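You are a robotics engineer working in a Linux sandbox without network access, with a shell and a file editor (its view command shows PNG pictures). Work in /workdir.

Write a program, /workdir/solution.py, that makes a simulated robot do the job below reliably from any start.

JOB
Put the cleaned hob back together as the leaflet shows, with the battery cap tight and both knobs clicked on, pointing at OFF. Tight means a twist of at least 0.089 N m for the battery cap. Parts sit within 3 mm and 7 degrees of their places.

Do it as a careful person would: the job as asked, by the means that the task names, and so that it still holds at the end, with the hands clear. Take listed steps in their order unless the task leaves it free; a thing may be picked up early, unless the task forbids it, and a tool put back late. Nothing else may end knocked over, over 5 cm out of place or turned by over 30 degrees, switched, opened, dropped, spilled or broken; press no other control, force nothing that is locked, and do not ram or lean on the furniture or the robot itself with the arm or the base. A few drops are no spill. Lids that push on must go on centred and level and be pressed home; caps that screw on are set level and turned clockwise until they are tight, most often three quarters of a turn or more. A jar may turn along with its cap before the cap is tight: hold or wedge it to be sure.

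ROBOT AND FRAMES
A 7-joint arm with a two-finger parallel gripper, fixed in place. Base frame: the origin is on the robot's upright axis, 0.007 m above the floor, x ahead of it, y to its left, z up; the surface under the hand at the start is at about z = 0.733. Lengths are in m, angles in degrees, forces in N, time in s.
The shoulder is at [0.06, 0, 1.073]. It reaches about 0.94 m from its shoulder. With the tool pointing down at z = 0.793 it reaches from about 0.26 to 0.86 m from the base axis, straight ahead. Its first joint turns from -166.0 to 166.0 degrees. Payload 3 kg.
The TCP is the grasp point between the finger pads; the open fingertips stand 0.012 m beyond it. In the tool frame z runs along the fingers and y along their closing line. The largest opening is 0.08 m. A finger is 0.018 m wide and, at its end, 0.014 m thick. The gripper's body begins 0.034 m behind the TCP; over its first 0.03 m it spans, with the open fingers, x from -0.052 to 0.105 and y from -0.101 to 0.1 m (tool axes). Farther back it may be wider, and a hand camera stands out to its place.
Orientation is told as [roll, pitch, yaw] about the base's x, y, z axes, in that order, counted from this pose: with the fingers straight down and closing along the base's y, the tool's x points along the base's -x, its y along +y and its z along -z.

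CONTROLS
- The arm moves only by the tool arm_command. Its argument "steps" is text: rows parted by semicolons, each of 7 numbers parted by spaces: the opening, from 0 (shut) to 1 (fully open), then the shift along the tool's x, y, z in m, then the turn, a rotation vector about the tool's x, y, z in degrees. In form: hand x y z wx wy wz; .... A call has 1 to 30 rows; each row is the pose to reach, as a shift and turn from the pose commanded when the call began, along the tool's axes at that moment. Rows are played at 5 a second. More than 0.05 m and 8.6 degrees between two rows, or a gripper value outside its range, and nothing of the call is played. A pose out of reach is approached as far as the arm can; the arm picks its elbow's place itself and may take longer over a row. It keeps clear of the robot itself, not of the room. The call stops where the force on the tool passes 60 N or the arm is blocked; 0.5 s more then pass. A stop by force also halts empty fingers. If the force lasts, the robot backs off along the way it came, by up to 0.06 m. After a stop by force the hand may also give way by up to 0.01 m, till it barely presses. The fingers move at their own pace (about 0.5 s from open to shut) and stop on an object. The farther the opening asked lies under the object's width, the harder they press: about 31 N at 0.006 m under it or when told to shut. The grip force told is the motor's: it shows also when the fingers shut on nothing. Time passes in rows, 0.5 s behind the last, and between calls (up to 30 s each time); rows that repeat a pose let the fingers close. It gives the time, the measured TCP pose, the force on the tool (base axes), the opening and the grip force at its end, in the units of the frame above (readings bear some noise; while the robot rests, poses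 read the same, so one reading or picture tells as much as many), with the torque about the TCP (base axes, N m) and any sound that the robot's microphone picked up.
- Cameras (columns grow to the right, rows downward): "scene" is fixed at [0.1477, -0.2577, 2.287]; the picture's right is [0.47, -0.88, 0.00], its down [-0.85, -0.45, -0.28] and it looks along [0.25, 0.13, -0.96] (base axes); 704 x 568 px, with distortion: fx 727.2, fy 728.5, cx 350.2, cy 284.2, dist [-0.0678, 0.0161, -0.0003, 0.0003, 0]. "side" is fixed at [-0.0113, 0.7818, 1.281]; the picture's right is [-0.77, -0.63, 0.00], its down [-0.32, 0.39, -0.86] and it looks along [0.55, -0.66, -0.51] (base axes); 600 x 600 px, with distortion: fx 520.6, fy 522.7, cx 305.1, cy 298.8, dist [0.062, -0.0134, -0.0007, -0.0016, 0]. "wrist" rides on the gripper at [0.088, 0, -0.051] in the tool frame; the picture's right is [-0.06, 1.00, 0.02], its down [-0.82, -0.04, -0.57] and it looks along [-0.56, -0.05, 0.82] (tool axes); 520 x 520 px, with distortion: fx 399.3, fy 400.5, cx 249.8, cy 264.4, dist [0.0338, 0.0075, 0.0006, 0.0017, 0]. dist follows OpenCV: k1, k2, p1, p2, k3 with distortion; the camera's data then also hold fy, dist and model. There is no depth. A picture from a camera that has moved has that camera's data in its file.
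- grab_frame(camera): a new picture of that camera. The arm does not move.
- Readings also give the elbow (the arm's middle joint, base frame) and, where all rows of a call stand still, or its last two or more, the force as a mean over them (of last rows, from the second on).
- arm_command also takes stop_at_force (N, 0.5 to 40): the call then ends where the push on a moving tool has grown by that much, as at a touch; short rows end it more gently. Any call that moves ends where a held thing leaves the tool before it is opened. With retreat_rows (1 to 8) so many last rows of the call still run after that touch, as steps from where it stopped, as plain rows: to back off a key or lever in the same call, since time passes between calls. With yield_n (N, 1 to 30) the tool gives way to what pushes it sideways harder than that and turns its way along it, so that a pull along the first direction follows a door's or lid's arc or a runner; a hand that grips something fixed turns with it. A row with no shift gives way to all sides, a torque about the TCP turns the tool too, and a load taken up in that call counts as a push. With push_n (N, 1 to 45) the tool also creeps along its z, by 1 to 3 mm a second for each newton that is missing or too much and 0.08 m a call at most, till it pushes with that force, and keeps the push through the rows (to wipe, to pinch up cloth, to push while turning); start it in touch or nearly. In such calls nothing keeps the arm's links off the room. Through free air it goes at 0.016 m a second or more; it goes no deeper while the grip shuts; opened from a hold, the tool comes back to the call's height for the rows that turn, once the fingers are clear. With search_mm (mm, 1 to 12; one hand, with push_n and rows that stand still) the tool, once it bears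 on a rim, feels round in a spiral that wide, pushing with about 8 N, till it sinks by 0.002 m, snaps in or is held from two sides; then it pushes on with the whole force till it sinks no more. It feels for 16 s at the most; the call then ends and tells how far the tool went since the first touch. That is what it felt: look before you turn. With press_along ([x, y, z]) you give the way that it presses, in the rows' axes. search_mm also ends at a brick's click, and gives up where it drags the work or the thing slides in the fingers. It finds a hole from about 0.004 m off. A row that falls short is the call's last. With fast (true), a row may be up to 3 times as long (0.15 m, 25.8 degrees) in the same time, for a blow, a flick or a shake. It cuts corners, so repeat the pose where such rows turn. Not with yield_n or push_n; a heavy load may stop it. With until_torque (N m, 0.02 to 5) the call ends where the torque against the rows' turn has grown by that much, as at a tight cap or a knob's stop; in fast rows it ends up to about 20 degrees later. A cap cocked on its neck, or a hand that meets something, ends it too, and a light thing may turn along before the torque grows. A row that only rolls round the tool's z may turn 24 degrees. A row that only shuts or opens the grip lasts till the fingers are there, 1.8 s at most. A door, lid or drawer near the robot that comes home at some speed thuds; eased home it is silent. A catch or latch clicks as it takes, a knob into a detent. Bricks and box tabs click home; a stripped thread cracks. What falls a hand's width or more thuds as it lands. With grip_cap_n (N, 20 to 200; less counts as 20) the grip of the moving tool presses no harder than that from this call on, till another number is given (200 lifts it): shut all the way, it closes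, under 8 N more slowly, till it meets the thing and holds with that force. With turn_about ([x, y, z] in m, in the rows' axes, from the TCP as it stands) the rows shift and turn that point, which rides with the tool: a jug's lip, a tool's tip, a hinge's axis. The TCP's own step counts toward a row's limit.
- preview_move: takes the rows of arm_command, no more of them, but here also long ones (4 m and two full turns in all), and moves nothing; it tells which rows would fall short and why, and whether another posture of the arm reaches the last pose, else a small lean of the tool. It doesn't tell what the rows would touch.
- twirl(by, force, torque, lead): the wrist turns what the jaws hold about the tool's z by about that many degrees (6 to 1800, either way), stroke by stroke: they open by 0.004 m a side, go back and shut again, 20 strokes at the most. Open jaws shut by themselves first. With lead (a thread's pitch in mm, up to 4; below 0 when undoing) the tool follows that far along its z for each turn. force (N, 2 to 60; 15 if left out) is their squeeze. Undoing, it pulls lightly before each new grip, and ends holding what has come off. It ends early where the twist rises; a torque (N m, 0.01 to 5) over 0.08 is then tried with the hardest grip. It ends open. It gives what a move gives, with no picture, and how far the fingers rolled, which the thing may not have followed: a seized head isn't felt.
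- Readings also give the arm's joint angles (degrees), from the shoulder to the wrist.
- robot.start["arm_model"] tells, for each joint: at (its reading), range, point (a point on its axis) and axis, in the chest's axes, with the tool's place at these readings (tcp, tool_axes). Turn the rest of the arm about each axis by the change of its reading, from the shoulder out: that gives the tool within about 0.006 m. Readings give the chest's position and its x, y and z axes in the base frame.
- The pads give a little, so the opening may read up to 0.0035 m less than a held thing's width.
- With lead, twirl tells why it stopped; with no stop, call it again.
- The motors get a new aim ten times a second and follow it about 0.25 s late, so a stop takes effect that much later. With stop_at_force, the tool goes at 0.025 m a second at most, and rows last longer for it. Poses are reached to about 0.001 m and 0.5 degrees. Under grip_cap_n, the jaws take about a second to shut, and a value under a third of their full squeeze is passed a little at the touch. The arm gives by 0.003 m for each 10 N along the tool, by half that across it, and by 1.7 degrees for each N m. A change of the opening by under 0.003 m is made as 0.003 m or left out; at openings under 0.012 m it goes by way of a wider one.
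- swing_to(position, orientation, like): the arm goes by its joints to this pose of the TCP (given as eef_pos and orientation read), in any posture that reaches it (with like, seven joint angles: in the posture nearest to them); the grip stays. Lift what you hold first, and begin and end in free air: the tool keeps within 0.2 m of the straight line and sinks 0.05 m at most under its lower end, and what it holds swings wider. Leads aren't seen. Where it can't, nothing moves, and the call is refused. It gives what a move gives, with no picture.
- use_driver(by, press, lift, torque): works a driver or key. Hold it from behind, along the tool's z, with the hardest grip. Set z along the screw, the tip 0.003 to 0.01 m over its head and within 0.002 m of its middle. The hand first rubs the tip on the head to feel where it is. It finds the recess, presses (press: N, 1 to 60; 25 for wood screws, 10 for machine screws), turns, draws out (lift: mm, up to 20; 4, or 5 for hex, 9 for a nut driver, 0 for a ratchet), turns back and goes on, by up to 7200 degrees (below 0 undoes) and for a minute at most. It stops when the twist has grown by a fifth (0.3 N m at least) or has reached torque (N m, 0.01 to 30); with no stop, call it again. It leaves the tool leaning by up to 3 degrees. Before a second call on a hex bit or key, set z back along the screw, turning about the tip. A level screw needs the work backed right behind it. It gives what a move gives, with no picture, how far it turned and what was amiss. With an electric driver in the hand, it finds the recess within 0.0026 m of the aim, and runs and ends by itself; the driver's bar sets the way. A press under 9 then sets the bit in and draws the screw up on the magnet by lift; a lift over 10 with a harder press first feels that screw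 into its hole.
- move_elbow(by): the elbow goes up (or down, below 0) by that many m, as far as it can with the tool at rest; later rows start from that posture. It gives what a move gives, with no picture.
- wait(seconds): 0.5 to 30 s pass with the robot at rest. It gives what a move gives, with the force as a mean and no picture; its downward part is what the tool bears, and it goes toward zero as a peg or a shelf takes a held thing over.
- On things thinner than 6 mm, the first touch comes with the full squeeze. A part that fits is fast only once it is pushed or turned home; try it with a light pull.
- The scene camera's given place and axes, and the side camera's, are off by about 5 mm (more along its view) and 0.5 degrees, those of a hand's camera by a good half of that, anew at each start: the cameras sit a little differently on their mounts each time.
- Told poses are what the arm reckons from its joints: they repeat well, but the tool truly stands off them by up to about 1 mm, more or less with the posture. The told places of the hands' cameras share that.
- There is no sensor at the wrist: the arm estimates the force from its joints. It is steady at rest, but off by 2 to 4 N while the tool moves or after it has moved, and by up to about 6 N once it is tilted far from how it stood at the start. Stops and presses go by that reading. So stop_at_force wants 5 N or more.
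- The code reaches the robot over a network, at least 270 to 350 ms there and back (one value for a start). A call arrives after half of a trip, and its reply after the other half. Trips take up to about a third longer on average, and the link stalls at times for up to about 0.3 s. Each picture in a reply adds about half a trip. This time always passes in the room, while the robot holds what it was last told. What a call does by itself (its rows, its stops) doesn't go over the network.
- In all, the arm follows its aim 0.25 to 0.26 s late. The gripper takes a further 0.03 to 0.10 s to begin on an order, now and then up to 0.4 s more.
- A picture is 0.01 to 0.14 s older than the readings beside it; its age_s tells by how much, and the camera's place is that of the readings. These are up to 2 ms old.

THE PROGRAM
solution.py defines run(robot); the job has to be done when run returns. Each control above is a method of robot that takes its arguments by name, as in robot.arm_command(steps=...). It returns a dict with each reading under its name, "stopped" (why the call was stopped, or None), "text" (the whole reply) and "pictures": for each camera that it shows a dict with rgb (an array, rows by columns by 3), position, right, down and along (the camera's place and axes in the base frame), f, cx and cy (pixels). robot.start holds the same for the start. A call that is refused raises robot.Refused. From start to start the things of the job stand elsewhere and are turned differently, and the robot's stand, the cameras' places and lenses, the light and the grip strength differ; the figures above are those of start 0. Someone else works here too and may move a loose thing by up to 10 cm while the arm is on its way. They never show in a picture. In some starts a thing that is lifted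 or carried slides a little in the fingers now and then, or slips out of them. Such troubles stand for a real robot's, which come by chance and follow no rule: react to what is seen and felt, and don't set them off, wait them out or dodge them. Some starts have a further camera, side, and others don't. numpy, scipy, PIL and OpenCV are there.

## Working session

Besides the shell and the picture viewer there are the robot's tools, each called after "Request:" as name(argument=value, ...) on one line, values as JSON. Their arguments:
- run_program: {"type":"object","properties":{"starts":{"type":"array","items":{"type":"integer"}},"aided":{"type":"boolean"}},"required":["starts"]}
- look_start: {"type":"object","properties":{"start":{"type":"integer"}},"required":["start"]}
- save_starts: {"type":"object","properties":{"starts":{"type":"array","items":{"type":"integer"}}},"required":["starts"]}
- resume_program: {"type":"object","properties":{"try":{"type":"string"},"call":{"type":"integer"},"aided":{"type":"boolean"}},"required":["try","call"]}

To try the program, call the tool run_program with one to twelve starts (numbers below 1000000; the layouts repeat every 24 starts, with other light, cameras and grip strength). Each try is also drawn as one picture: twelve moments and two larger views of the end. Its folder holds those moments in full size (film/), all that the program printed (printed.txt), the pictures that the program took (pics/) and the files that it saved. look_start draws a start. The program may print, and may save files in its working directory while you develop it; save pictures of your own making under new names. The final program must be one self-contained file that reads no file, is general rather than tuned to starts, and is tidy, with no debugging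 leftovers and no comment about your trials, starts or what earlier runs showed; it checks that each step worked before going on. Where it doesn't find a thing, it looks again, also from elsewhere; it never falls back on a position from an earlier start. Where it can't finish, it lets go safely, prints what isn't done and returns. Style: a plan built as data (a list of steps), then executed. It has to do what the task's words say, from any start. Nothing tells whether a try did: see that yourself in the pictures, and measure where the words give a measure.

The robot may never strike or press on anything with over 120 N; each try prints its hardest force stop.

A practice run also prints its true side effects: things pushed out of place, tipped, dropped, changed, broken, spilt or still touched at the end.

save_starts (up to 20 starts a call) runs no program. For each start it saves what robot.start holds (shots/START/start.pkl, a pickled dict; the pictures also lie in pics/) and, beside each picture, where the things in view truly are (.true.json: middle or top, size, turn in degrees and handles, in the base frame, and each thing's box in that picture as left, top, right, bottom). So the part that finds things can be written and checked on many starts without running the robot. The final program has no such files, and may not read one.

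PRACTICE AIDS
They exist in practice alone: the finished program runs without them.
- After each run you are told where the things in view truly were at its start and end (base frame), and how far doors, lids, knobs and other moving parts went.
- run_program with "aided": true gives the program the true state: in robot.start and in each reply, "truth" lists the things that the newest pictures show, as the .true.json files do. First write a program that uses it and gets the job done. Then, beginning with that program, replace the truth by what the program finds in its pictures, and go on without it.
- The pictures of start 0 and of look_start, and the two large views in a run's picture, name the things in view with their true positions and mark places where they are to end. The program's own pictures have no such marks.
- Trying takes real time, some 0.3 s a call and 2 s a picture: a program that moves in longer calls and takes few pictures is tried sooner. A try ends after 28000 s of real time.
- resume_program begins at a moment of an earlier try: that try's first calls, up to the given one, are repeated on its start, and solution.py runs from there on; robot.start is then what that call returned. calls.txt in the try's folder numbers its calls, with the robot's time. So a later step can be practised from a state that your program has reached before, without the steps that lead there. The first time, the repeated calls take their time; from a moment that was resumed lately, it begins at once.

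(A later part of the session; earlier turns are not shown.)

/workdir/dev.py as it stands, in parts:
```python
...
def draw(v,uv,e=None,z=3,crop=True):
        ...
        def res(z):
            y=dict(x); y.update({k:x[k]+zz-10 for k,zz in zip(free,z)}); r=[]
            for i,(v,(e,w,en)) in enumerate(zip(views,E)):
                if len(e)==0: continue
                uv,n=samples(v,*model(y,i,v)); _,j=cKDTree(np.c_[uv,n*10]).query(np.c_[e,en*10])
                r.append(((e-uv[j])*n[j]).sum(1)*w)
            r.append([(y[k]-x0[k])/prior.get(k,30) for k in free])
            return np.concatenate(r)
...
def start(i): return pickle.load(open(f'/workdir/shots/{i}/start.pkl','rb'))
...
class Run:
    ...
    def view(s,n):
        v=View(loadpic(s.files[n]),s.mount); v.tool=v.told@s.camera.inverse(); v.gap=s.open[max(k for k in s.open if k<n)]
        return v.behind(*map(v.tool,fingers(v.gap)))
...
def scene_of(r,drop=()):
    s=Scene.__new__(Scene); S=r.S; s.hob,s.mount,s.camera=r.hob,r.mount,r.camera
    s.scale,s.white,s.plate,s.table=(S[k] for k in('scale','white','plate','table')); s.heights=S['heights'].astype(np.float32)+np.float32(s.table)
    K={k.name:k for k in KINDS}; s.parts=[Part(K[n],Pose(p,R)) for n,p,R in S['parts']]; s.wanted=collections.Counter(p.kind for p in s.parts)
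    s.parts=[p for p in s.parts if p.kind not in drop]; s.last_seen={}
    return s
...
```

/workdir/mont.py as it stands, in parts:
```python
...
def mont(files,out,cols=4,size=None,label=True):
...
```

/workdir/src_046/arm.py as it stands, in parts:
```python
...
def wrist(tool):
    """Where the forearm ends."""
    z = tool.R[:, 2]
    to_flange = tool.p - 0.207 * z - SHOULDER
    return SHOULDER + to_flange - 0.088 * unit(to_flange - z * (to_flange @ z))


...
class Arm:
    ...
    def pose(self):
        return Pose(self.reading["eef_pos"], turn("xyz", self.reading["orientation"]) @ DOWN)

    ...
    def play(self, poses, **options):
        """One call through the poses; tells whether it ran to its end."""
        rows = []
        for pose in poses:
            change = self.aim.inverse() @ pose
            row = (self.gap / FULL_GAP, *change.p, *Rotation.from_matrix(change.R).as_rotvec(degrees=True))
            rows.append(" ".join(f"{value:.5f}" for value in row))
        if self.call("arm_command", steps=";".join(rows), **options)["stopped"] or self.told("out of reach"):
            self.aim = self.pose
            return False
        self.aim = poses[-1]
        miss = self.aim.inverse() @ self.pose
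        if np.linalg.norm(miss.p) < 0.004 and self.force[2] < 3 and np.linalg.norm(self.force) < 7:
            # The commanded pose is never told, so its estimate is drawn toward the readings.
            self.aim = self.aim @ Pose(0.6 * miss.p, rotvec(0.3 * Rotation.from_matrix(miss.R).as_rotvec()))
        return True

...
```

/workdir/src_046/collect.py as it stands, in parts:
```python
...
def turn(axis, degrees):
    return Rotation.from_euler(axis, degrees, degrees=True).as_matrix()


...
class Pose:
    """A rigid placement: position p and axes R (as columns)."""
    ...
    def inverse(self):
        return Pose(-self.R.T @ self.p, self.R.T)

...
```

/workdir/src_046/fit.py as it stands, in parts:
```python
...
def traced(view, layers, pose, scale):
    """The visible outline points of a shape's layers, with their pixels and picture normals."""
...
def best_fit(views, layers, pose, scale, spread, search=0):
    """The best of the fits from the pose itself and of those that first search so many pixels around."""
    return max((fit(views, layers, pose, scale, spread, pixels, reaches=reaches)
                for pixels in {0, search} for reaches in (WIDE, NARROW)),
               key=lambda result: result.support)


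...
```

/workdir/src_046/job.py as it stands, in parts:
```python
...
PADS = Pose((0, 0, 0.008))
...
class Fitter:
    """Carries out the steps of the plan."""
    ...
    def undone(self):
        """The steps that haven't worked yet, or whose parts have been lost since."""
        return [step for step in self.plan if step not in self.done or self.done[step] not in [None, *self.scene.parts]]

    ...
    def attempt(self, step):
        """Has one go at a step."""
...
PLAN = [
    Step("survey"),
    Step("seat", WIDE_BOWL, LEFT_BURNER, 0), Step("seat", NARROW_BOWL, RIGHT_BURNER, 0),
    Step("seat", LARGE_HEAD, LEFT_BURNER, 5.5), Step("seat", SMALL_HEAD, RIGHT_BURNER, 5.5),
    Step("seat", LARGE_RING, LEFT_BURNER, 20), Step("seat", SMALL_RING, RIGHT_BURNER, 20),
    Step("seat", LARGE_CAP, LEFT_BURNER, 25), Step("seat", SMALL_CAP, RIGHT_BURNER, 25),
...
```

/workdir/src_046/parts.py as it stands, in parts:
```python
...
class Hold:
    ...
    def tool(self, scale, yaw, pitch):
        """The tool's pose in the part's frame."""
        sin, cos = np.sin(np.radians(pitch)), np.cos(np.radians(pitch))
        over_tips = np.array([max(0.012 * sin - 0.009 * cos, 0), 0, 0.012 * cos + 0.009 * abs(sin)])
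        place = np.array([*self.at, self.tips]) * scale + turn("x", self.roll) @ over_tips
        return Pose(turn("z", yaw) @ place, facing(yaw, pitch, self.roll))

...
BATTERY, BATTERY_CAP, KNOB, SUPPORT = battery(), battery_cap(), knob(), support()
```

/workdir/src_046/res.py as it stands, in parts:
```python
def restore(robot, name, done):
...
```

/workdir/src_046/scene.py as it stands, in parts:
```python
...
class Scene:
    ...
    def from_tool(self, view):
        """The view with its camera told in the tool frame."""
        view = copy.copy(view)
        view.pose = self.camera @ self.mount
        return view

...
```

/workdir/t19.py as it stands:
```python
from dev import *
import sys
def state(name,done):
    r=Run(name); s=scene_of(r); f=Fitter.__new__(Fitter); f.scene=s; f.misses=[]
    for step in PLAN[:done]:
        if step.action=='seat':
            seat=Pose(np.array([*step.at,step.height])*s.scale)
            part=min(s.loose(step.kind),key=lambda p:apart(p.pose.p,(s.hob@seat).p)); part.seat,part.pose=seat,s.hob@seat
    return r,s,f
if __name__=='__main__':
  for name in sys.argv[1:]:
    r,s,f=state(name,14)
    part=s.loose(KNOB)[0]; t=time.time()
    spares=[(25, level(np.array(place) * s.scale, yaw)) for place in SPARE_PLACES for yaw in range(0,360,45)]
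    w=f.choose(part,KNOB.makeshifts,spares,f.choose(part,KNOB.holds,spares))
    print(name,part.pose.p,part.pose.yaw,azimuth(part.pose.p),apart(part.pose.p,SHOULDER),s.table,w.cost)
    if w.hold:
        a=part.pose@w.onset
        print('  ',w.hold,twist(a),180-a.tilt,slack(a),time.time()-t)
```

View /workdir/v/show.png

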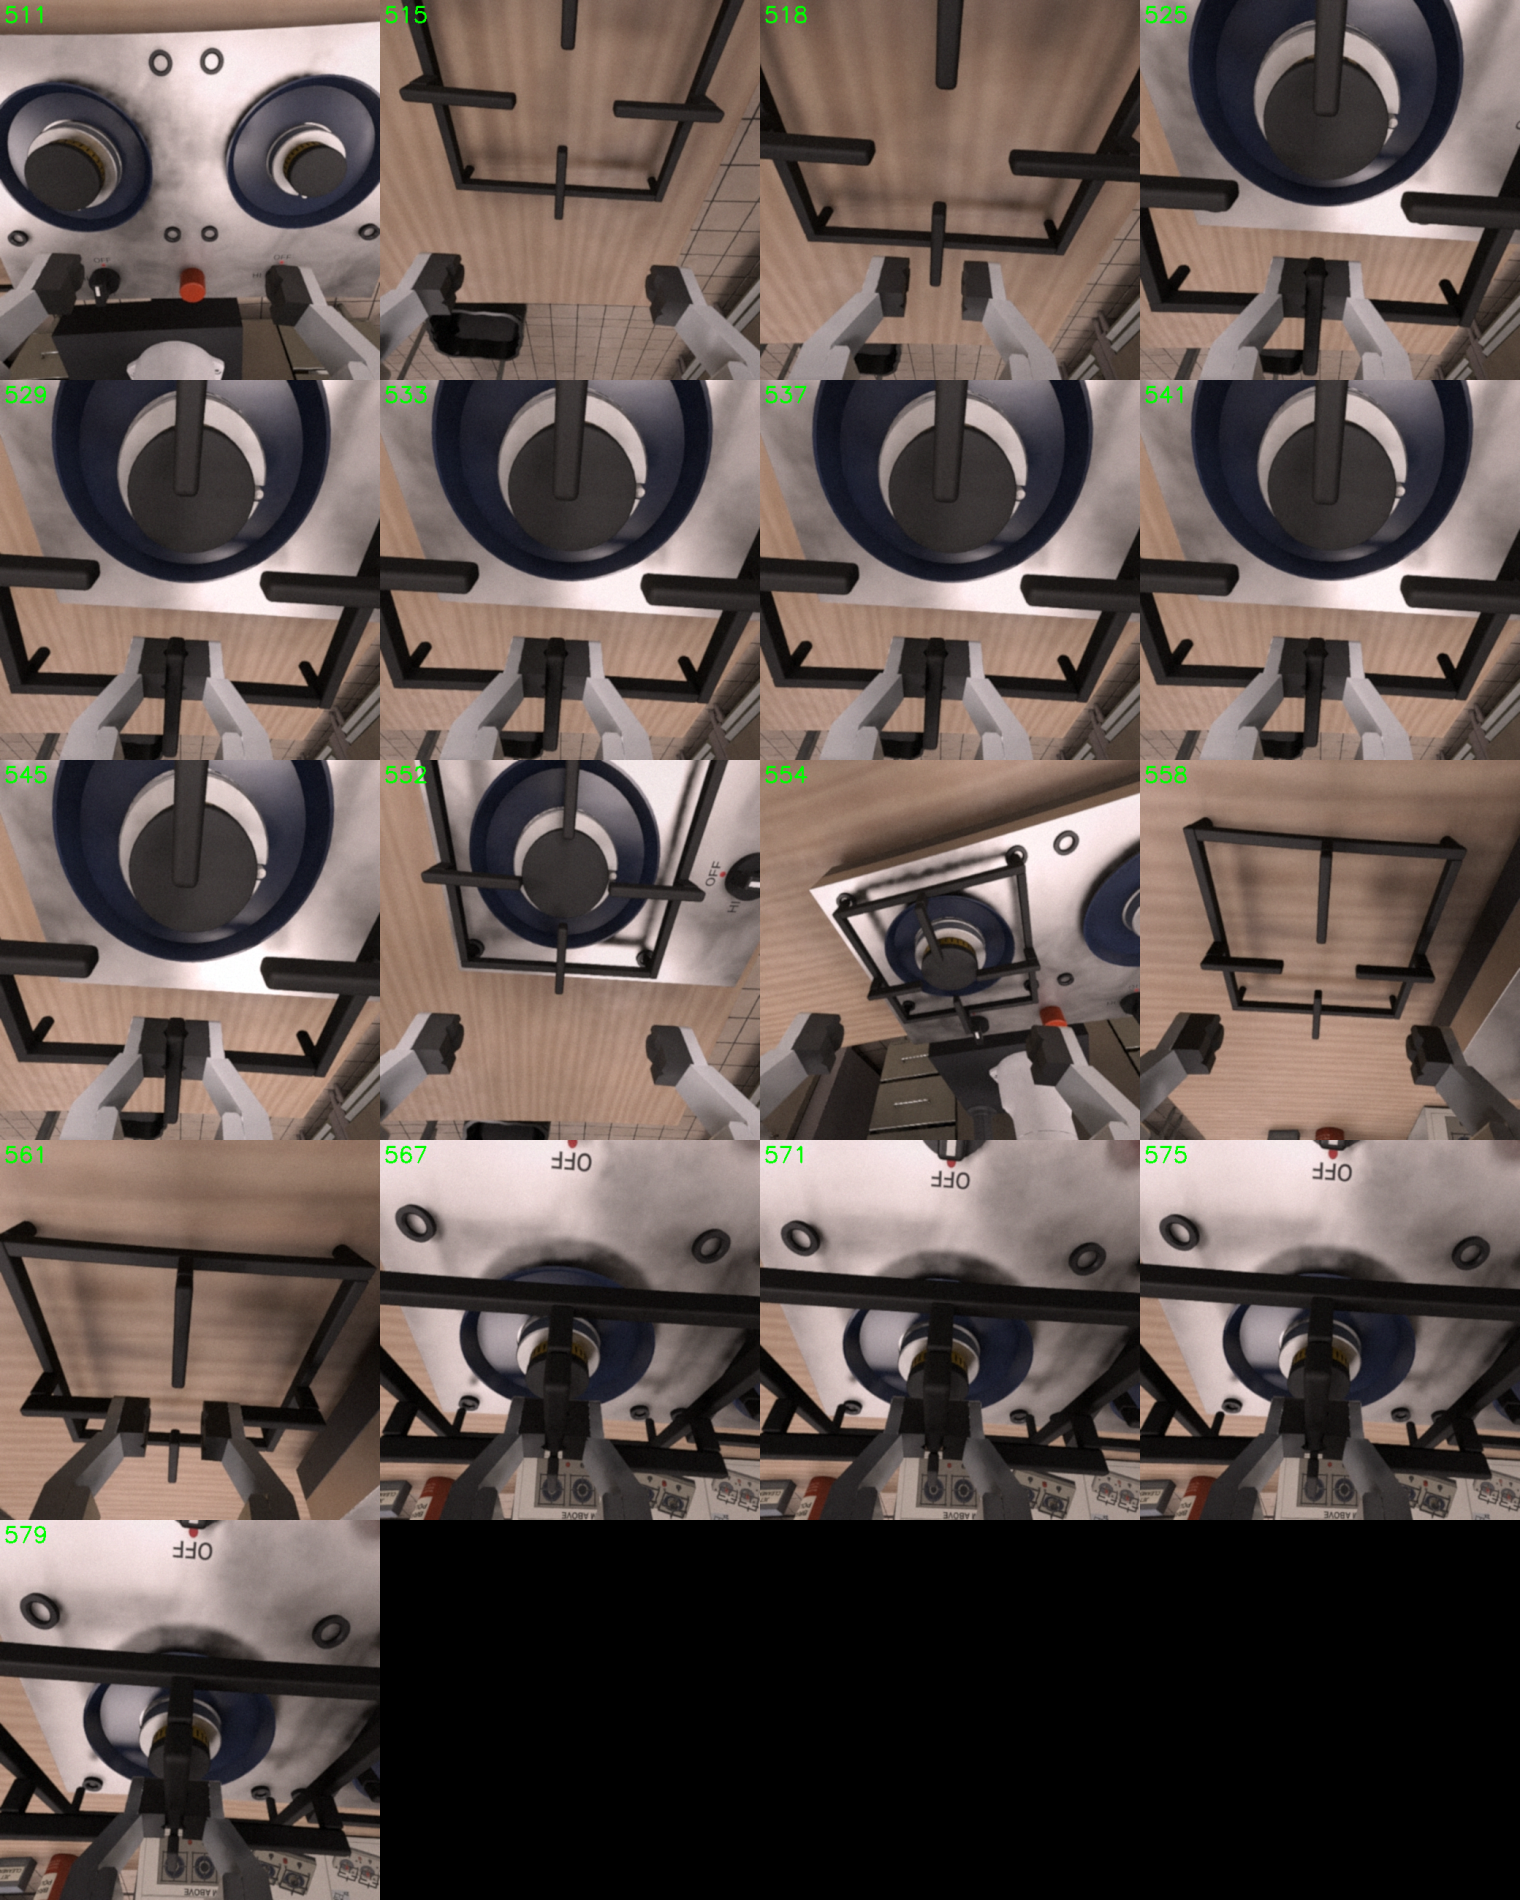

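```bash
cd /workdir && cat src/dbg.py | cut -c1-220; cat > src/x1.py <<'EOF'
def run(robot):
    if robot.start['t'] < 1:
        f = Fitter(robot, PLAN); return f.attempt(PLAN[0])
    f = restore(robot, '047_start2410', 16)
    try:
        while f.undone() and max(f.attempts.values(), default=0) < 2: f.attempt(f.undone()[0])
    except Impasse as e: print(e)
    print(len(f.done))
EOF
./build.sh dbg res x1
```

```text
import time as _time, pickle as _pk
np.set_printoptions(precision=1, suppress=True, linewidth=200)
_L = {'f': None, 'n': 0, 'depth': 0}
def _log(*a):
    if _L['f'] is None: _L['f'] = open('log.txt', 'w')
    print(f"[{_L['n']}]", *a, file=_L['f'], flush=True)
def _rel(a, b):
    d = a.inverse() @ b
    return f"{d.p*1e3} {Rotation.from_matrix(d.R).as_rotvec(degrees=True)}"
_call = Arm.call
def _c(self, control, **k):
    _L['n'] += 1
    r = _call(self, control, **k)
    t = r['text']
    extra = [l for l in t.split('\n') if not re.match(r'(t|eef_pos|orientation|contact_force|moment|opening|grasp_force|joint angles|elbow|chest \w+|joints allow.*|mean.*|stops so far):|taken', l)]
    if control != 'grab_frame':
        _log('   .', control, {a: b for a, b in k.items() if a not in ('steps', 'position', 'orientation', 'like')} or '', r['t'], r['eef_pos'], r['orientation'], 'F', r['contact_force'], 'M', r['moment'][2], 'o', r['ope
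    if extra: _log('  !', [e[48:230] if 'out of reach' in e else e[:70] for e in extra], 'REACH' * ('out of reach' in t))
    return r
Arm.call = _c
def _lf(f, when):
    def g(views, layers, pose, scale, spread, search=0, **k):
        r = f(views, layers, pose, scale, spread, search, **k)
        if _L['depth'] in when: _log('  fit', _L['depth'], len(views), 'search', search, 'd', (r.pose.p - pose.p) * 1e3, Rotation.from_matrix(r.pose.R @ pose.R.T).as_rotvec(degrees=True), 'sup %.2f/%.2f n %d' % (r.suppor
        return r
    return g
fit, best_fit = _lf(fit, ['track_hob']), _lf(best_fit, ['measure', 'follow', 'confirm'])
def _wrap(cls, name, after=None, fits=False):
    f = getattr(cls, name)
    def g(self, *a, **k):
        old = _L['depth']; _L['depth'] = name if fits else 0; t = _time.process_time()
        try:
            r = f(self, *a, **k)
        except Setback as e:
            if not getattr(e, 'seen', 0): _log('SETBACK in', name, e); e.seen = 1
            raise
        finally:
            _L['depth'] = old
        if after: after(self, r, _time.process_time() - t, *a)
        return r
    setattr(cls, name, g)
_wrap(Scene, 'measure', fits=True); _wrap(Scene, 'confirm', lambda s, r, t, parts, views: len(views) > 1 and _log('REVIEW', [p.kind.name[-4:] for p in parts]), fits=True); _wrap(Scene, 'track_hob', fits=True); _wrap(Grip
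_fo = Grip.follow
def _f2(self, view):
    h = self.held; r = _fo(self, view)
    _log('HELD', self.kind.name, (self.held.p - h.p) * 1e3, Rotation.from_matrix(self.held.R @ h.R.T).as_rotvec(degrees=True)); return r
Grip.follow = _f2
def _sv(s, r, t, *a):
    _log('SURVEY', s.hob.p * 1e3, round(s.hob.yaw, 2), round(s.scale * 1e3, 4), s.mount.p * 1e3, 'missing', [k.name for k in s.missing()], 'cpu %.0f' % t)
    _pk.dump(dict(hob=(s.hob.p, s.hob.R), scale=s.scale, mount=(s.mount.p, s.mount.R), camera=(s.camera.p, s.camera.R), white=s.white, plate=s.plate, table=s.table, heights=s.heights.astype(np.float16) * 0 + (s.heights -
_wrap(Scene, 'survey', _sv)
for _n in ('search_near', 'search_all', 'search_seat'):
    _wrap(Scene, _n, lambda s, r, t, k, *a, _n=_n: _log('SEARCH', _n, k.name, [((p.pose.p * 1e3).round().tolist(), round(p.pose.tilt)) for p in s.loose(k)], 'cpu %.0f' % t))
_fa = find_askew
def find_askew(views, kind, centre, *a):
    r = _fa(views, kind, centre, *a)
    _log('  askew', len(views), r and (r.pose.p * 1e3, round(r.pose.tilt), round(r.support, 2))); return r
def _ch(f, w, t, part, *a):
    if not w.hold: return _log('WAY none', part.kind.name, part.pose.p * 1e3, round(part.pose.tilt))
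    a, b = part.pose @ w.onset, f.scene.hob @ w.place @ w.grasp
    _log('WAY', part.kind.name, part.pose.p * 1e3, 'cost %.0f width %.0f lean %.0f>%.0f twist %.0f->%.0f slack %.0f cpu %.1f' % (w.cost, w.hold.width, 180 - a.tilt, 180 - b.tilt, twist(a), twist(b), slack(a) * 1e3, t), w
_wrap(Fitter, 'choose_seating', _ch); _wrap(Fitter, 'choose_snatch', _ch)
_wrap(Fitter, 'make_room', lambda f, r, t, p: _log('MAKEROOM', p.kind.name, r))
_wrap(Scene, 'clearing', lambda f, r, t: _log('CLEARING', r[0] * 1e3, r[1]))
_wrap(Fitter, 'inspect', lambda f, r, t, part, place: _log('INSPECT', part.kind.name, bool(r), _rel(f.scene.hob @ Pose(place.p), part.pose @ Pose(R=place.R.T))))
for _n in ('pinch', 'carry', 'seat', 'tighten', 'press'): _wrap(Fitter, _n)

_wrap(Fitter, 'stroke', lambda f, r, t, *a: _log('STROKE %.2f' % r, f.arm.sounds))
2026 solution.py
```

Request:
run_program(starts=[2410])

```text
start 2410: the program ran to its end; ended at 79 s after 55 calls; force stops 0; side effects: none; picture: runs/047_start2410/film.png
truly, at the start (base frame, m): demonstration hob middle [0.467, -0.056, 0.792], turned -92.0 degrees; wide-holed drip bowl middle [0.638, 0.27, 0.75], turned -165.0 degrees; large burner head middle [0.643, -0.554, 0.753], turned -138.0 degrees; large flame ring middle [0.698, -0.283, 0.749], turned -170.0 degrees; large burner cap middle [0.727, 0.047, 0.751], turned -167.0 degrees; pan support middle [0.399, 0.28, 0.773], turned -93.0 degrees; narrow-holed drip bowl middle [0.612, -0.401, 0.75], turned -75.0 degrees; small burner head middle [0.615, 0.544, 0.753], turned -9.0 degrees; small flame ring middle [0.678, -0.124, 0.749], turned 120.0 degrees; small burner cap middle [0.831, -0.389, 0.751], turned 80.0 degrees; pan support middle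 [0.43, -0.405, 0.773], turned -95.0 degrees; spark battery middle [0.298, -0.419, 0.769], turned 61.0 degrees; gas knob middle [0.41, 0.507, 0.756], turned -109.0 degrees; gas knob middle [0.467, -0.63, 0.756], turned -143.0 degrees; battery cap middle [0.523, 0.365, 0.755], turned -72.0 degrees
truly, at the end (base frame, m): demonstration hob middle [0.467, -0.056, 0.792], turned -92.0 degrees; wide-holed drip bowl middle [0.638, 0.27, 0.75], turned -165.0 degrees; large burner head middle [0.643, -0.554, 0.753], turned -138.0 degrees; large flame ring middle [0.698, -0.283, 0.749], turned -170.0 degrees; large burner cap middle [0.727, 0.047, 0.751], turned -167.0 degrees; pan support middle [0.399, 0.28, 0.773], turned -93.0 degrees; narrow-holed drip bowl middle [0.612, -0.401, 0.75], turned -75.0 degrees; small burner head middle [0.615, 0.544, 0.753], turned -9.0 degrees; small flame ring middle [0.678, -0.124, 0.749], turned 120.0 degrees; small burner cap middle [0.831, -0.389, 0.751], turned 80.0 degrees; pan support middle [0.43, -0.405, 0.773], turned -95.0 degrees; spark battery middle [0.298, -0.419, 0.769], turned 61.0 degrees; gas knob middle [0.41, 0.507, 0.756], turned -109.0 degrees; gas knob middle [0.467, -0.63, 0.756], turned -143.0 degrees; battery cap middle [0.523, 0.365, 0.755], turned -72.0 degrees
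```

Request:
resume_program(try="046_start2410", call=511)

```text
start 2410: the program ran to its end; ended at 1493 s after 140 calls; force stops 0; side effects: none; picture: runs/048_start2410/film.png
truly, at the start (base frame, m): demonstration hob middle [0.467, -0.056, 0.792], turned -92.0 degrees; wide-holed drip bowl middle [0.638, 0.27, 0.75], turned -165.0 degrees; large burner head middle [0.643, -0.554, 0.753], turned -138.0 degrees; large flame ring middle [0.698, -0.283, 0.749], turned -170.0 degrees; large burner cap middle [0.727, 0.047, 0.751], turned -167.0 degrees; pan support middle [0.399, 0.28, 0.773], turned -93.0 degrees; narrow-holed drip bowl middle [0.612, -0.401, 0.75], turned -75.0 degrees; small burner head middle [0.615, 0.544, 0.753], turned -9.0 degrees; small flame ring middle [0.678, -0.124, 0.749], turned 120.0 degrees; small burner cap middle [0.831, -0.389, 0.751], turned 80.0 degrees; pan support middle [0.43, -0.405, 0.773], turned -95.0 degrees; spark battery middle [0.298, -0.419, 0.769], turned 61.0 degrees; gas knob middle [0.41, 0.507, 0.756], turned -109.0 degrees; gas knob middle [0.467, -0.63, 0.756], turned -143.0 degrees; battery cap middle [0.523, 0.365, 0.755], turned -72.0 degrees
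truly, at the end (base frame, m): demonstration hob middle [0.466, -0.056, 0.792], turned -92.0 degrees; wide-holed drip bowl middle [0.512, 0.048, 0.82], turned 176.0 degrees; large burner head middle [0.51, 0.047, 0.829], turned -95.0 degrees; large flame ring middle [0.511, 0.047, 0.839], turned -172.0 degrees; large burner cap middle [0.511, 0.047, 0.847], turned -155.0 degrees; pan support middle [0.399, 0.279, 0.773], turned -93.0 degrees; narrow-holed drip bowl middle [0.502, -0.163, 0.82], turned -40.0 degrees; small burner head middle [0.502, -0.163, 0.829], turned -92.0 degrees; small flame ring middle [0.503, -0.162, 0.839], turned -99.0 degrees; small burner cap middle [0.503, -0.162, 0.847], turned -42.0 degrees; pan support middle [0.43, -0.405, 0.773], turned -95.0 degrees; spark battery middle [0.358, -0.052, 0.809], turned 102.0 degrees; gas knob middle [0.363, 0.053, 0.828], turned -95.0 degrees; gas knob middle [0.354, -0.156, 0.828], turned -93.0 degrees; battery cap middle [0.359, -0.052, 0.827], turned -150.0 degrees
Setback: the pan support doesn't go into its seat.
Setback: the pan support doesn't go into its seat.
17
```

```bash
cd /workdir && grep SURVEY runs/047_start2410/log.txt; grep -vE '^\[[0-9]+\] +!' runs/048_start2410/log.txt | sed -E 's/ J \[.*//; s/arm_command//; s/ +/ /g; s/,//g' | cut -c1-140 | sed -n 18,92p
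```

```text
[55] SURVEY [467.3 -56.9 813.8] -92.19 1.0016 [-1.6 -1.2 -1.8] missing [] cpu 42
[12] . 1196.7 [0.5103 -0.0538 1.1097] [0.0 0.3 171.9] F [0.4 -0.2 -1.1] M 0.0 o 0.0792
[13] . swing_to 1200.7 [0.4005 0.3195 1.11] [0.2 0.0 86.5] F [1.2 -0.3 0.5] M 0.09 o 0.0792
[14] . 1203.4 [0.4022 0.3191 0.8867] [0.0 -0.1 87.0] F [0.3 -0.3 0.4] M 0.04 o 0.0792
[15] fit measure 1 search 20 d [ 0.2 -0.4 0. ] [0. 0. 0.] sup 0.89/0.89 n 545
[16] . 1206.4 [0.4022 0.3192 0.8869] [0.0 -0.2 87.0] F [0.3 -0.3 0.4] M 0.05 o 0.0224
[17] . {'stop_at_force': 9} 1209.4 [0.4021 0.3191 0.8332] [-0.1 -0.1 87.0] F [0.0 -0.8 0.3] M 0.01 o 0.0224
[18] fit measure 2 search 0 d [ 0.1 -0.2 0.4] [ 0. 0. -0.] sup 0.88/0.82 n 1003
[19] . 1211.7 [0.4015 0.3193 0.8203] [-0.2 0.1 86.7] F [0.8 -0.5 -0.2] M 0.1 o 0.0224
[20] . {'stop_at_force': 7} 1215.0 [0.4015 0.3192 0.7978] [-0.2 0.2 86.7] F [0.6 -0.4 -0.4] M -0.04 o 0.0224
[21] . 1216.4 [0.4015 0.3192 0.7974] [-0.2 0.1 86.6] F [0.5 -0.4 0.7] M 0.02 o 0.0068
[22] . 1217.8 [0.4013 0.3185 0.8167] [-0.2 -0.5 86.7] F [1.0 -1.2 -12.1] M -0.01 o 0.0068
[23] . 1223.8 [0.5772 0.2131 0.9223] [-0.2 0.2 87.4] F [0.5 0.7 -10.9] M -0.02 o 0.0068
[24] . 1225.9 [0.5118 0.0868 0.9138] [-0.1 0.2 87.7] F [0.3 -0.5 -11.4] M 0.08 o 0.0068
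[25] fit follow 1 search 0 d [ 0.7 -0.6 0.6] [0. 0. 0.] sup 0.17/0.17 n 282
[25] fit follow 1 search 45 d [-8.5 -0. -7.1] [0. 0. 0.] sup 0.27/0.27 n 243
[25] fit follow 1 search 45 d [-9.6 0. -2. ] [-0. -4.5 -0. ] sup 0.31/0.31 n 285
[25] HELD pan support [0. 0. 0.] [0. 0. 0.]
[25] fit track_hob 1 search 0 d [0. 0. 0.] [0. 0. 0.] sup 0.00/0.00 n 0
[26] . 1229.0 [0.5138 0.0925 0.8851] [-0.2 1.3 87.6] F [0.1 13.7 2.5] M -0.25 o 0.0068
[27] . {'stop_at_force': 7} 1231.6 [0.5141 0.0948 0.88] [-0.2 1.7 87.6] F [1.2 0.2 -9.5] M -0.06 o 0.0068
[28] . 1233.2 [0.5135 0.0943 0.9141] [-0.3 1.3 87.6] F [1.5 -0.3 -12.4] M -0.03 o 0.0068
[29] fit follow 1 search 0 d [-0. -0.6 0.6] [0. 0. 0.] sup 0.13/0.13 n 285
[29] fit follow 1 search 45 d [-8.8 0. -6.7] [0. 0. 0.] sup 0.23/0.23 n 239
[29] fit follow 1 search 45 d [-10.3 -0.5 -1.2] [-0. -4.4 -0. ] sup 0.33/0.33 n 282
[29] HELD pan support [0. 0. 0.] [0. 0. 0.]
[29] fit track_hob 1 search 0 d [-0.2 0. 0. ] [0. 0. 0.] sup 0.10/0.10 n 31
[30] . 1236.3 [0.5148 0.0919 0.8845] [-0.3 1.0 87.5] F [2.9 12.5 2.2] M -0.06 o 0.0068
[31] . {'stop_at_force': 7} 1238.8 [0.5148 0.0941 0.8807] [-0.2 1.5 87.6] F [-0.3 0.5 -8.3] M -0.05 o 0.0068
[32] . 1240.5 [0.5147 0.0935 0.9135] [-0.4 1.2 87.6] F [-0.3 0.3 -11.6] M 0.01 o 0.0068
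[33] fit follow 1 search 0 d [-0.5 -0.6 -0.3] [0. 0. 0.] sup 0.12/0.12 n 283
[33] fit follow 1 search 45 d [-6.9 -0.9 -6.3] [0. 0. 0.] sup 0.30/0.30 n 245
[33] fit follow 1 search 45 d [-9.1 -0. -2. ] [-0. -2.9 -0. ] sup 0.31/0.31 n 280
[33] HELD pan support [0. 0. 0.] [0. 0. 0.]
[33] fit track_hob 1 search 0 d [-0. 0. -0.] [0. 0. 0.] sup 0.00/0.00 n 31
[34] . 1243.5 [0.5152 0.0915 0.8844] [-0.3 0.7 87.5] F [2.4 15.2 3.1] M -0.21 o 0.0068
[35] . {'stop_at_force': 7} 1246.7 [0.5153 0.0945 0.8774] [-0.2 1.1 87.5] F [1.8 0.4 -9.4] M -0.18 o 0.0068
[36] . 1248.3 [0.5145 0.0938 0.9136] [-0.4 0.9 87.6] F [-0.5 -0.7 -11.7] M -0.07 o 0.0068
[37] fit follow 1 search 0 d [-0. -0.4 -0. ] [0. 0. 0.] sup 0.07/0.07 n 281
[37] fit follow 1 search 45 d [-6.7 -0.6 -4.3] [0. 0. 0.] sup 0.30/0.30 n 280
[37] fit follow 1 search 45 d [-8.4 -0.2 1. ] [-0. -3.6 -0. ] sup 0.32/0.32 n 292
[37] HELD pan support [0. 0. 0.] [0. 0. 0.]
[37] fit track_hob 1 search 0 d [-0. -2.3 -0.3] [0. 0. 0.1] sup 0.20/0.20 n 49
[38] . 1251.3 [0.5147 0.0918 0.8832] [-0.2 0.8 87.6] F [2.8 10.3 -1.1] M -0.28 o 0.0068
[39] . {'stop_at_force': 7} 1253.9 [0.5152 0.094 0.8783] [-0.2 1.4 87.6] F [-0.6 -0.1 -9.2] M -0.09 o 0.0068
[40] . 1255.5 [0.5149 0.0938 0.9141] [-0.3 1.1 87.6] F [0.4 0.2 -11.7] M -0.11 o 0.0068
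[41] fit follow 1 search 0 d [-0. -0.5 -0.2] [0. 0. 0.] sup 0.07/0.07 n 281
[41] fit follow 1 search 45 d [-8.9 0. -4. ] [0. 0. 0.] sup 0.33/0.33 n 255
[41] fit follow 1 search 45 d [-6.8 -0. 6.4] [-0. -5.5 -0. ] sup 0.33/0.33 n 297
[41] HELD pan support [0. 0. 0.] [0. 0. 0.]
[41] fit track_hob 1 search 0 d [-0.3 -2.6 -0.4] [0. 0. 0.1] sup 0.20/0.20 n 51
[42] . 1258.7 [0.5153 0.0909 0.8845] [-0.2 1.2 87.5] F [1.3 11.1 1.7] M -0.01 o 0.0068
[43] . {'stop_at_force': 7} 1261.7 [0.5156 0.0935 0.8786] [-0.2 1.3 87.5] F [0.0 0.0 -8.8] M -0.08 o 0.0068
[44] . 1263.3 [0.5158 0.0931 0.9134] [-0.3 1.1 87.6] F [1.2 -0.9 -11.6] M -0.04 o 0.0068
[45] fit follow 1 search 0 d [-0. -0.5 -0.1] [0. 0. 0.] sup 0.08/0.08 n 281
[45] fit follow 1 search 45 d [-9.4 -0.2 -4.1] [0. 0. 0.] sup 0.33/0.33 n 258
[45] fit follow 1 search 45 d [-10.2 -0.1 0. ] [-0. -3.4 -0. ] sup 0.26/0.26 n 293
[45] HELD pan support [0. 0. 0.] [0. 0. 0.]
[45] fit track_hob 1 search 0 d [-0.1 0. -0. ] [0. 0. 0.] sup 0.00/0.00 n 34
[46] . 1266.3 [0.5135 0.0915 0.8834] [-0.3 0.9 87.5] F [2.6 10.6 0.9] M -0.17 o 0.0068
[47] . {'stop_at_force': 7} 1269.0 [0.5135 0.0939 0.8782] [-0.2 1.3 87.5] F [0.5 0.4 -10.5] M -0.08 o 0.0068
[48] . 1270.6 [0.5136 0.0935 0.9138] [-0.4 1.1 87.6] F [1.0 -0.4 -12.0] M -0.06 o 0.0068
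[49] fit follow 1 search 0 d [-0.3 -0.5 -0.3] [0. 0. 0.] sup 0.09/0.09 n 282
[49] fit follow 1 search 45 d [-9.5 -0.5 -1.9] [0. 0. 0.] sup 0.27/0.27 n 291
[49] fit follow 1 search 45 d [-9. -0.2 1.8] [-0. -3.1 -0. ] sup 0.39/0.39 n 296
[49] HELD pan support [0. 0. 0.] [0. 0. 0.]
[49] fit track_hob 1 search 0 d [ 0.1 -1. -0.1] [0. 0. 0.1] sup 0.37/0.37 n 30
[50] . 1273.7 [0.5122 0.0837 0.8796] [-0.2 0.8 87.6] F [1.1 -2.1 -8.9] M 0.05 o 0.0072
[51] . {'stop_at_force': 7} 1276.8 [0.5126 0.0843 0.8727] [-0.1 0.7 87.5] F [-0.7 -0.8 -11.1] M -0.04 o 0.0068
[52] . 1278.7 [0.5121 0.0838 0.9133] [-0.3 0.0 87.6] F [0.5 -0.4 -10.4] M -0.1 o 0.0068
[53] fit follow 1 search 0 d [ 0.2 -0.4 0.3] [0. 0. 0.] sup 0.14/0.14 n 281
[53] fit follow 1 search 45 d [-7. -0.5 -2.2] [0. 0. 0.] sup 0.27/0.27 n 289
[53] fit follow 1 search 45 d [-8.6 -0.2 1.6] [-0. -2.4 -0. ] sup 0.41/0.41 n 301
[53] HELD pan support [0. 0. 0.] [0. 0. 0.]
[53] fit track_hob 1 search 0 d [0. 0. 0.] [0. 0. 0.] sup 0.00/0.00 n 0
[54] . 1281.6 [0.5141 0.0912 0.8816] [-0.1 0.3 88.4] F [0.0 2.7 -3.9] M 0.11 o 0.0068
```

```bash
cd /workdir; sed -n 12,80p dev.py | cut -c1-230; cat held.py | cut -c1-200
```

```text
    cv2.fillPoly(v.free,[np.array([[0,465],[55,370],[140,370],[140,455],[60,520],[0,520]]),np.array([[520,420],[495,362],[415,362],[415,450],[520,520]])],0)
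    return v
def samples(v,pose,s,layers):
    eye=pose.inverse()(v.pose.p)/s
    Ps=[];Ns=[]
    for i,L in enumerate(layers):
        P,N=outline(L,eye)
        others=[x for j,M in enumerate(layers) if j!=i for x in M]
        k=~hidden(others,eye,P+0.1*N,0.995)
        Ps.append(P[k]);Ns.append(N[k])
    P=np.vstack(Ps);N=np.vstack(Ns)
    uv=v.project(pose(P*s)); n=unit(v.project(pose((P+0.1*N)*s))-uv)
    k=v.shows(uv)
    return uv[k],n[k]
def draw(v,uv,e=None,z=3,crop=True):
    im=cv2.resize(v.smooth[:,:,::-1].astype(np.uint8),None,fx=z,fy=z,interpolation=cv2.INTER_CUBIC)
    for p in uv: cv2.circle(im,tuple(np.rint(((p+.5)*z-.5)*16).astype(int)),14,(0,255,0),-1,cv2.LINE_AA,4)
    if e is not None:
        for p in e: cv2.circle(im,tuple(np.rint(((p+.5)*z-.5)*16).astype(int)),10,(0,0,255),-1,cv2.LINE_AA,4)
    if crop and len(uv):
        c=(uv.min(0)+uv.max(0))/2*z; h=(uv.max(0)-uv.min(0)).max()/2*z+30
        im=cv2.getRectSubPix(im,(int(2*h),int(2*h)),tuple(np.rint(c)))
    return im
def measure(views,model,x0,free,reaches=(8,5,3,2,2),prior={}):
    """model(x,i,v)-> pose,s,layers (may set v.pose)"""
    x=dict(x0)
    for reach in reaches:
        E=[]
        for i,v in enumerate(views):
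            uv,n=samples(v,*model(x,i,v))
            if len(uv)==0: E.append((uv,np.zeros(0),n)); continue
            o,c=v.find_edges(uv,n,reach); k=c>12
            E.append((uv[k]+o[k,None]*n[k],np.minimum(c[k]/50,1),n[k]))
        def res(z):
            y=dict(x); y.update({k:x[k]+zz-10 for k,zz in zip(free,z)}); r=[]
            for i,(v,(e,w,en)) in enumerate(zip(views,E)):
                if len(e)==0: continue
                uv,n=samples(v,*model(y,i,v)); _,j=cKDTree(np.c_[uv,n*10]).query(np.c_[e,en*10])
                r.append(((e-uv[j])*n[j]).sum(1)*w)
            r.append([(y[k]-x0[k])/prior.get(k,30) for k in free])
            return np.concatenate(r)
        o=least_squares(res,np.full(len(free),10.),loss='cauchy',f_scale=reach/5,diff_step=1e-5,max_nfev=6)
        x.update({k:x[k]+zz-10 for k,zz in zip(free,o.x)})
    print('mad',np.median(abs(o.fun)),{k:round(float(x[k]),2) for k in free})
    return x
def truth(i):
    th={}
    for f in glob.glob(f'/workdir/shots/{i}/pics/000_*.true.json'):
        for t in json.load(open(f))['things']: th[(t['name'],tuple(t['centre']))]=t
    return list(th.values())
def start(i): return pickle.load(open(f'/workdir/shots/{i}/start.pkl','rb'))
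import collections, time, re, os
from scipy import ndimage, fft
for _f in ('arm','hobmodel','parts','fit','find'): exec(open(f'/workdir/src/{_f}.py').read())
def tru(i):
    return truth(i%24)
def finger_mask(v,cam,gap):
    for s in (-1,1):
        for c in ([(x,s*(gap/2+y),z) for x in(-9,9) for y in(0,13.5) for z in(-7,11.5)],[(x,s*(gap/2+y),z) for x in(-10,10) for y,z in((6,-6),(15,-6),(15,-22),(27,-22))],[(x,s*(gap/2+y),z) for x in(-11,11) for y in(0,27) for z in(
            h=cv2.convexHull(np.rint(v.project(np.array(c)/1e3,cam)).astype(np.int32)); cv2.fillConvexPoly(v.free,h,0); cv2.polylines(v.free,[h],True,0,9)
def survey(d):
    hp,hR,s,mp,mR,cp,cR=pickle.load(open(d+'/cal.pkl','rb'))
    V=[View(loadpic(f),Pose(mp,mR)) for f in sorted(glob.glob(d+'/pics/*wrist.png'))]
    for v in V: finger_mask(v,Pose(cp,cR)@Pose(mp,mR),80)
    return V,Pose(hp,hR),s,int(d.split('start')[1])
exec(open('/workdir/src/room.py').read())
def survey2(d):
    i=int(d.split('start')[1]); fs=sorted(glob.glob(d+'/pics/*wrist.png')); V=[View(loadpic(f)) for f in fs]; st=start(i%24)
    cam=Pose(st['eef_pos'],turn('xyz',st['orientation'])@DOWN).inverse()@V[0].told
import glob,re,sys,collections,numpy as np
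np.set_printoptions(precision=2,suppress=True)
S=collections.defaultdict(list); I=collections.defaultdict(list); M=collections.defaultdict(list)
vec=lambda s:np.array(s.split(),float)
for f in sorted(sum((glob.glob(f'runs/{p}*/log.txt') for p in sys.argv[1:]),[])):
    first=False
    for l in open(f):
        m=re.search(r'WAY ([a-z -]+) \[',l)
        if m: first=True; k=m[1]
        m=re.search(r'HELD ([a-z -]+) \[(.*?)\]',l)
        if m and first: S[m[1]].append(vec(m[2])); first=False
        m=re.search(r'INSPECT ([a-z -]+) True \[(.*?)\] \[(.*?)\]',l)
        if m: I[m[1]].append(np.r_[vec(m[2]),vec(m[3])])
        m=re.search(r'fit measure 2 search 0 d \[(.*?)\]',l)
        if m: M[k].append(vec(m[1])[2])
mad=lambda v:1.48*np.median(np.abs(v-np.median(v,0)),0)
for k,v in S.items(): print(k[:14].ljust(14),len(v),np.median(v,0),mad(v),'z',np.median(M[k]),'insp',np.median(I[k],0),mad(I[k]))
```

```bash
cd /workdir && sed -n '/^class Run/,$p' dev.py | cut -c1-260 | head -30; python3 - <<'EOF'
import glob,re,numpy as np
# support weights and first in-hand supports over the logged runs
for f in sorted(glob.glob('runs/0[34]*/log.txt')):
    L=open(f).read().split('\n'); out=[]; first=False
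    for i,l in enumerate(L):
        if 'WAY pan support' in l: first=True; lean=re.search(r'lean (\S+)',l)[1]
        if 'HELD pan support' in l:
            if first:
                first=False
                F=[x for x in L[i-8:i] if ' F [' in x][-1]; fz=float(re.search(r'F \[.*?, .*?, (.*?)\]',F)[1])
                out.append([lean,fz,[re.search(r'sup (\S+?)/',x)[1][1:] for x in L[i-3:i] if 'sup' in x and 'fit' in x],0])
            if out: out[-1][-1]+=1
    if out: print(f[5:-8],*[f"{a} {b} {'/'.join(c)} x{d} |" for a,b,c,d in out[:3]])
EOF
```

```text
class Run:
    def __init__(s,name):
        s.d=glob.glob(f'/workdir/runs/{name}')[0]; S=pickle.load(open(s.d+'/survey.pkl','rb')); s.S=S
        s.hob,s.mount,s.camera,s.scale=Pose(*S['hob']),Pose(*S['mount']),Pose(*S['camera']),S['scale']
        n=[int(l.split()[0]) for l in open(s.d+'/calls.txt') if 'grab_frame' in l]
        s.files=dict(zip(n,sorted(glob.glob(s.d+'/pics/*wrist.png'),key=lambda f:int(f.split('/')[-1].split('_')[0]))[1:]))
        s.open={int(m[0]):float(m[1]) for m in re.findall(r'\[(\d+)\]    \..* o ([\d.-]+) J',open(s.d+'/log.txt').read())}
    def view(s,n):
        v=View(loadpic(s.files[n]),s.mount); v.tool=v.told@s.camera.inverse(); v.gap=s.open[max(k for k in s.open if k<n)]
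        return v.behind(*map(v.tool,fingers(v.gap)))
exec(open('/workdir/src/scene.py').read()); exec(open('/workdir/src/job.py').read())
def scene_of(r,drop=()):
    s=Scene.__new__(Scene); S=r.S; s.hob,s.mount,s.camera=r.hob,r.mount,r.camera
    s.scale,s.white,s.plate,s.table=(S[k] for k in('scale','white','plate','table')); s.heights=S['heights'].astype(np.float32)+np.float32(s.table)
    K={k.name:k for k in KINDS}; s.parts=[Part(K[n],Pose(p,R)) for n,p,R in S['parts']]; s.wanted=collections.Counter(p.kind for p in s.parts)
    s.parts=[p for p in s.parts if p.kind not in drop]; s.last_seen={}
    return s
def last(r,n,k=4): return [r.view(i) for i in sorted(i for i in r.files if i<=n)[-k:]]
def tones(V,kind,pose,s):
    out=[]
    for paint,points in kind.paints:
        c=usual_colour(V,pose,s.scale,points,kind.solids)
        if c is None: out.append(None); continue
        R,G,B=np.log(c/s.white); out.append((paint,round(float(R-G),2),round(float(B-G),2),round(float(G+.223),2)))
    return out
TN={'battery':'spark battery','knob':'gas knob'}
def survey_views(r):
    n=int(re.search(r'\[(\d+)\] SURVEY',open(r.d+'/log.txt').read())[1])
    V=[r.view(i) for i in sorted(i for i in r.files if i<=n)[-24:]]
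    return V[:6]+V[11:]
031_start125 0>0 -2.5 .62/.62/.64 x1 | 0>0 -3.4 .65/.65/.65 x1 |
031_start126 0>0 -7.4 .40/.43/.40 x1 | 0>0 -4.6 .57/.61/.62 x1 |
031_start127 0>0 -4.1 .22/.29/.32 x1 | 0>0 -5.2 .72/.72/.80 x1 |
031_start128 0>0 -3.0 .64/.66/.69 x2 | 0>0 -2.6 .61/.62/.63 x1 |
031_start130 0>0 -4.8 .61/.63/.71 x1 | 0>0 -3.7 .60/.60/.65 x1 |
031_start135 0>0 -4.2 .57/.57/.56 x1 | 0>0 -4.3 .78/.78/.79 x1 |
031_start136 0>0 -3.4 .71/.71/.71 x1 | 0>0 -5.7 .61/.61/.62 x1 |
036_start137 0>0 -0.4 .55/.55/.64 x1 | 0>0 -1.5 .36/.37/.48 x1 |
036_start138 0>0 -2.1 .48/.53/.55 x1 | 0>0 -3.9 .72/.72/.74 x1 |
036_start139 0>0 -3.8 .60/.60/.63 x1 | 0>0 -4.5 .67/.65/.65 x1 |
036_start140 0>0 -4.3 .55/.55/.72 x1 | 0>0 -4.0 .45/.45/.50 x1 |
036_start141 0>0 -4.5 .64/.64/.64 x1 | 0>0 -4.1 .53/.54/.55 x1 |
036_start142 0>0 -7.2 .65/.65/.64 x1 | 0>0 -6.3 .68/.67/.70 x1 |
036_start143 0>0 -4.1 .68/.68/.68 x1 | 0>0 -5.5 .71/.72/.71 x1 |
036_start150 0>0 -5.5 .39/.40/.39 x2 | 0>0 -6.6 .54/.53/.58 x1 |
036_start155 0>0 -3.8 .67/.67/.70 x1 | 0>0 -3.5 .62/.61/.70 x1 |
038_start171 0>0 -1.3 .71/.71/.70 x1 | 0>0 -2.4 .58/.58/.56 x1 |
038_start172 0>0 -4.4 .67/.67/.67 x1 | 0>0 -2.8 .59/.59/.59 x1 |
038_start175 0>0 -10.0 .34/.34/.60 x1 | 0>0 -9.9 .58/.58/.62 x1 |
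038_start176 0>0 -1.5 .56/.56/.61 x1 | 0>0 -3.8 .50/.51/.51 x1 |
038_start177 0>0 -1.5 .74/.75/.75 x1 | 0>0 0.1 .60/.60/.60 x1 |
038_start181 0>0 -8.8 .52/.52/.51 x1 | 0>0 -6.7 .48/.51/.53 x1 |
039_start187 0>0 -1.2 .60/.60/.62 x1 | 0>0 -1.8 .50/.50/.60 x1 |
039_start195 0>0 -1.7 .57/.56/.60 x1 |
039_start199 0>0 -2.5 .51/.51/.60 x1 |
043_start199 25>0 -3.3 .54/.54/.59 x1 | 22>0 -3.3 .66/.66/.66 x1 |
044_start221 30>0 -2.2 .73/.73/.75 x1 | 0>0 -1.6 .62/.62/.72 x1 |
044_start226 0>0 -0.8 .69/.69/.69 x1 | 0>0 -2.1 .66/.65/.65 x1 |
044_start228 0>0 -3.7 .49/.48/.49 x1 |
044_start231 0>0 -4.0 .48/.48/.55 x1 | 0>0 -2.4 .64/.63/.65 x1 |
044_start233 0>0 -4.3 .49/.49/.51 x1 | 0>0 -3.3 .60/.59/.64 x1 |
044_start236 0>0 -2.0 .49/.53/.57 x1 | 0>0 -3.3 .73/.73/.74 x1 |
044_start238 0>0 -5.2 .57/.56/.60 x1 | 0>0 -5.0 .52/.53/.60 x1 |
048_start2410 0>0 -11.4 .17/.27/.31 x9 | 0>0 -10.5 .13/.18/.22 x9 |
```

```bash
cd /workdir && cp runs/047_start2410/survey.pkl runs/048_start2410/ && cat > t33.py <<'EOF'
from t19 import *
r=Run('048_start2410'); s=scene_of(r)
print(len(glob.glob(r.d+'/pics/*wrist.png')),len(r.files),list(r.files)[:5])
n0=[int(l.split()[0]) for l in open(r.d+'/calls.txt') if 'grab_frame' in l]
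fs=sorted(glob.glob(r.d+'/pics/*wrist.png'),key=lambda f:int(f.split('/')[-1].split('_')[0]))
n0=[n-511 for n in n0 if n>511] if max(n0)>511 else n0
r.files=dict(zip(n0[::-1],fs[::-1]))
L=open(r.d+'/log.txt').read(); print(re.findall(r'\[\d+\] WAY.*',L))
ims=[]
for n in [int(x) for x in re.findall(r'\[(\d+)\] HELD',L)][::2]:
    v=s.from_tool(r.view(n)); res=[]
    for hold in SUPPORT.holds:
        held=hold.tool(s.scale,0,0).inverse()
        for a in range(0,25,2):
            g=PADS@Pose(R=turn('y',-a*np.sign(held.p[0])))@PADS.inverse()@held
            f=best_fit([v],SUPPORT.layers,g,s.scale,[1,.7,1,0,0],0)
            res.append((f.support,a,hold.at,(f.pose.p-g.p)*1e3,f))
    b=max(res,key=lambda x:x[0]); print(n,b[1:4],[round(float(x[0]),2) for x in res if x[2]==b[2]])
    ims.append(draw(v,traced(v,SUPPORT.layers,b[4].pose,s.scale)[1],z=2,crop=False))
mont([ims[0],ims[-3]],'v/show.png',2,700)
EOF
python3 t33.py
```

```text
36 35 [1, 5, 7, 9, 11]
['[11] WAY pan support [398.7 279.6 743.7] cost 0 width 6 lean 0>0 twist 44->77 slack 171 cpu 0.5 [-105.   40.    0.] ', '[75] WAY pan support [399.8 284.4 743.7] cost 0 width 6 lean 0>0 twist 51->87 slack 121 cpu 0.5 [-105.   40.    0.] ']
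25 (12, (40, 0), array([-1.1431,  0.2566,  1.1088])) [0.22, 0.2, 0.19, 0.17, 0.32, 0.36, 0.52, 0.38, 0.31, 0.24, 0.16, 0.25, 0.25]
33 (12, (40, 0), array([-1.1579,  0.3469, -0.3956])) [0.16, 0.18, 0.22, 0.31, 0.4, 0.5, 0.51, 0.29, 0.21, 0.28, 0.23, 0.22, 0.22]
41 (10, (40, 0), array([-2.2212,  0.3521,  0.6422])) [0.13, 0.15, 0.3, 0.36, 0.46, 0.49, 0.27, 0.26, 0.29, 0.19, 0.21, 0.18, 0.17]
49 (8, (40, 0), array([-3.1057,  0.345 ,  1.6515])) [0.17, 0.33, 0.4, 0.39, 0.49, 0.25, 0.24, 0.26, 0.22, 0.27, 0.17, 0.18, 0.13]
59 (14, (40, 0), array([-4.7427,  0.0684,  3.3187])) [0.17, 0.17, 0.09, 0.22, 0.26, 0.25, 0.33, 0.57, 0.16, 0.2, 0.26, 0.3, 0.23]
93 (10, (-40, 0), array([2.0247, 0.3875, 0.7818])) [0.2, 0.19, 0.24, 0.28, 0.3, 0.55, 0.51, 0.49, 0.34, 0.36, 0.29, 0.18, 0.22]
101 (10, (-40, 0), array([2.5328, 0.3031, 0.418 ])) [0.16, 0.1, 0.14, 0.18, 0.28, 0.53, 0.48, 0.42, 0.33, 0.31, 0.17, 0.25, 0.11]
109 (12, (-40, 0), array([ 0.5273, -0.0359, -0.5928])) [0.2, 0.21, 0.25, 0.21, 0.32, 0.36, 0.43, 0.36, 0.32, 0.32, 0.12, 0.18, 0.17]
117 (12, (-40, 0), array([ 1.8616, -0.1086, -0.6365])) [0.2, 0.21, 0.25, 0.23, 0.25, 0.39, 0.41, 0.35, 0.25, 0.29, 0.35, 0.18, 0.15]
```

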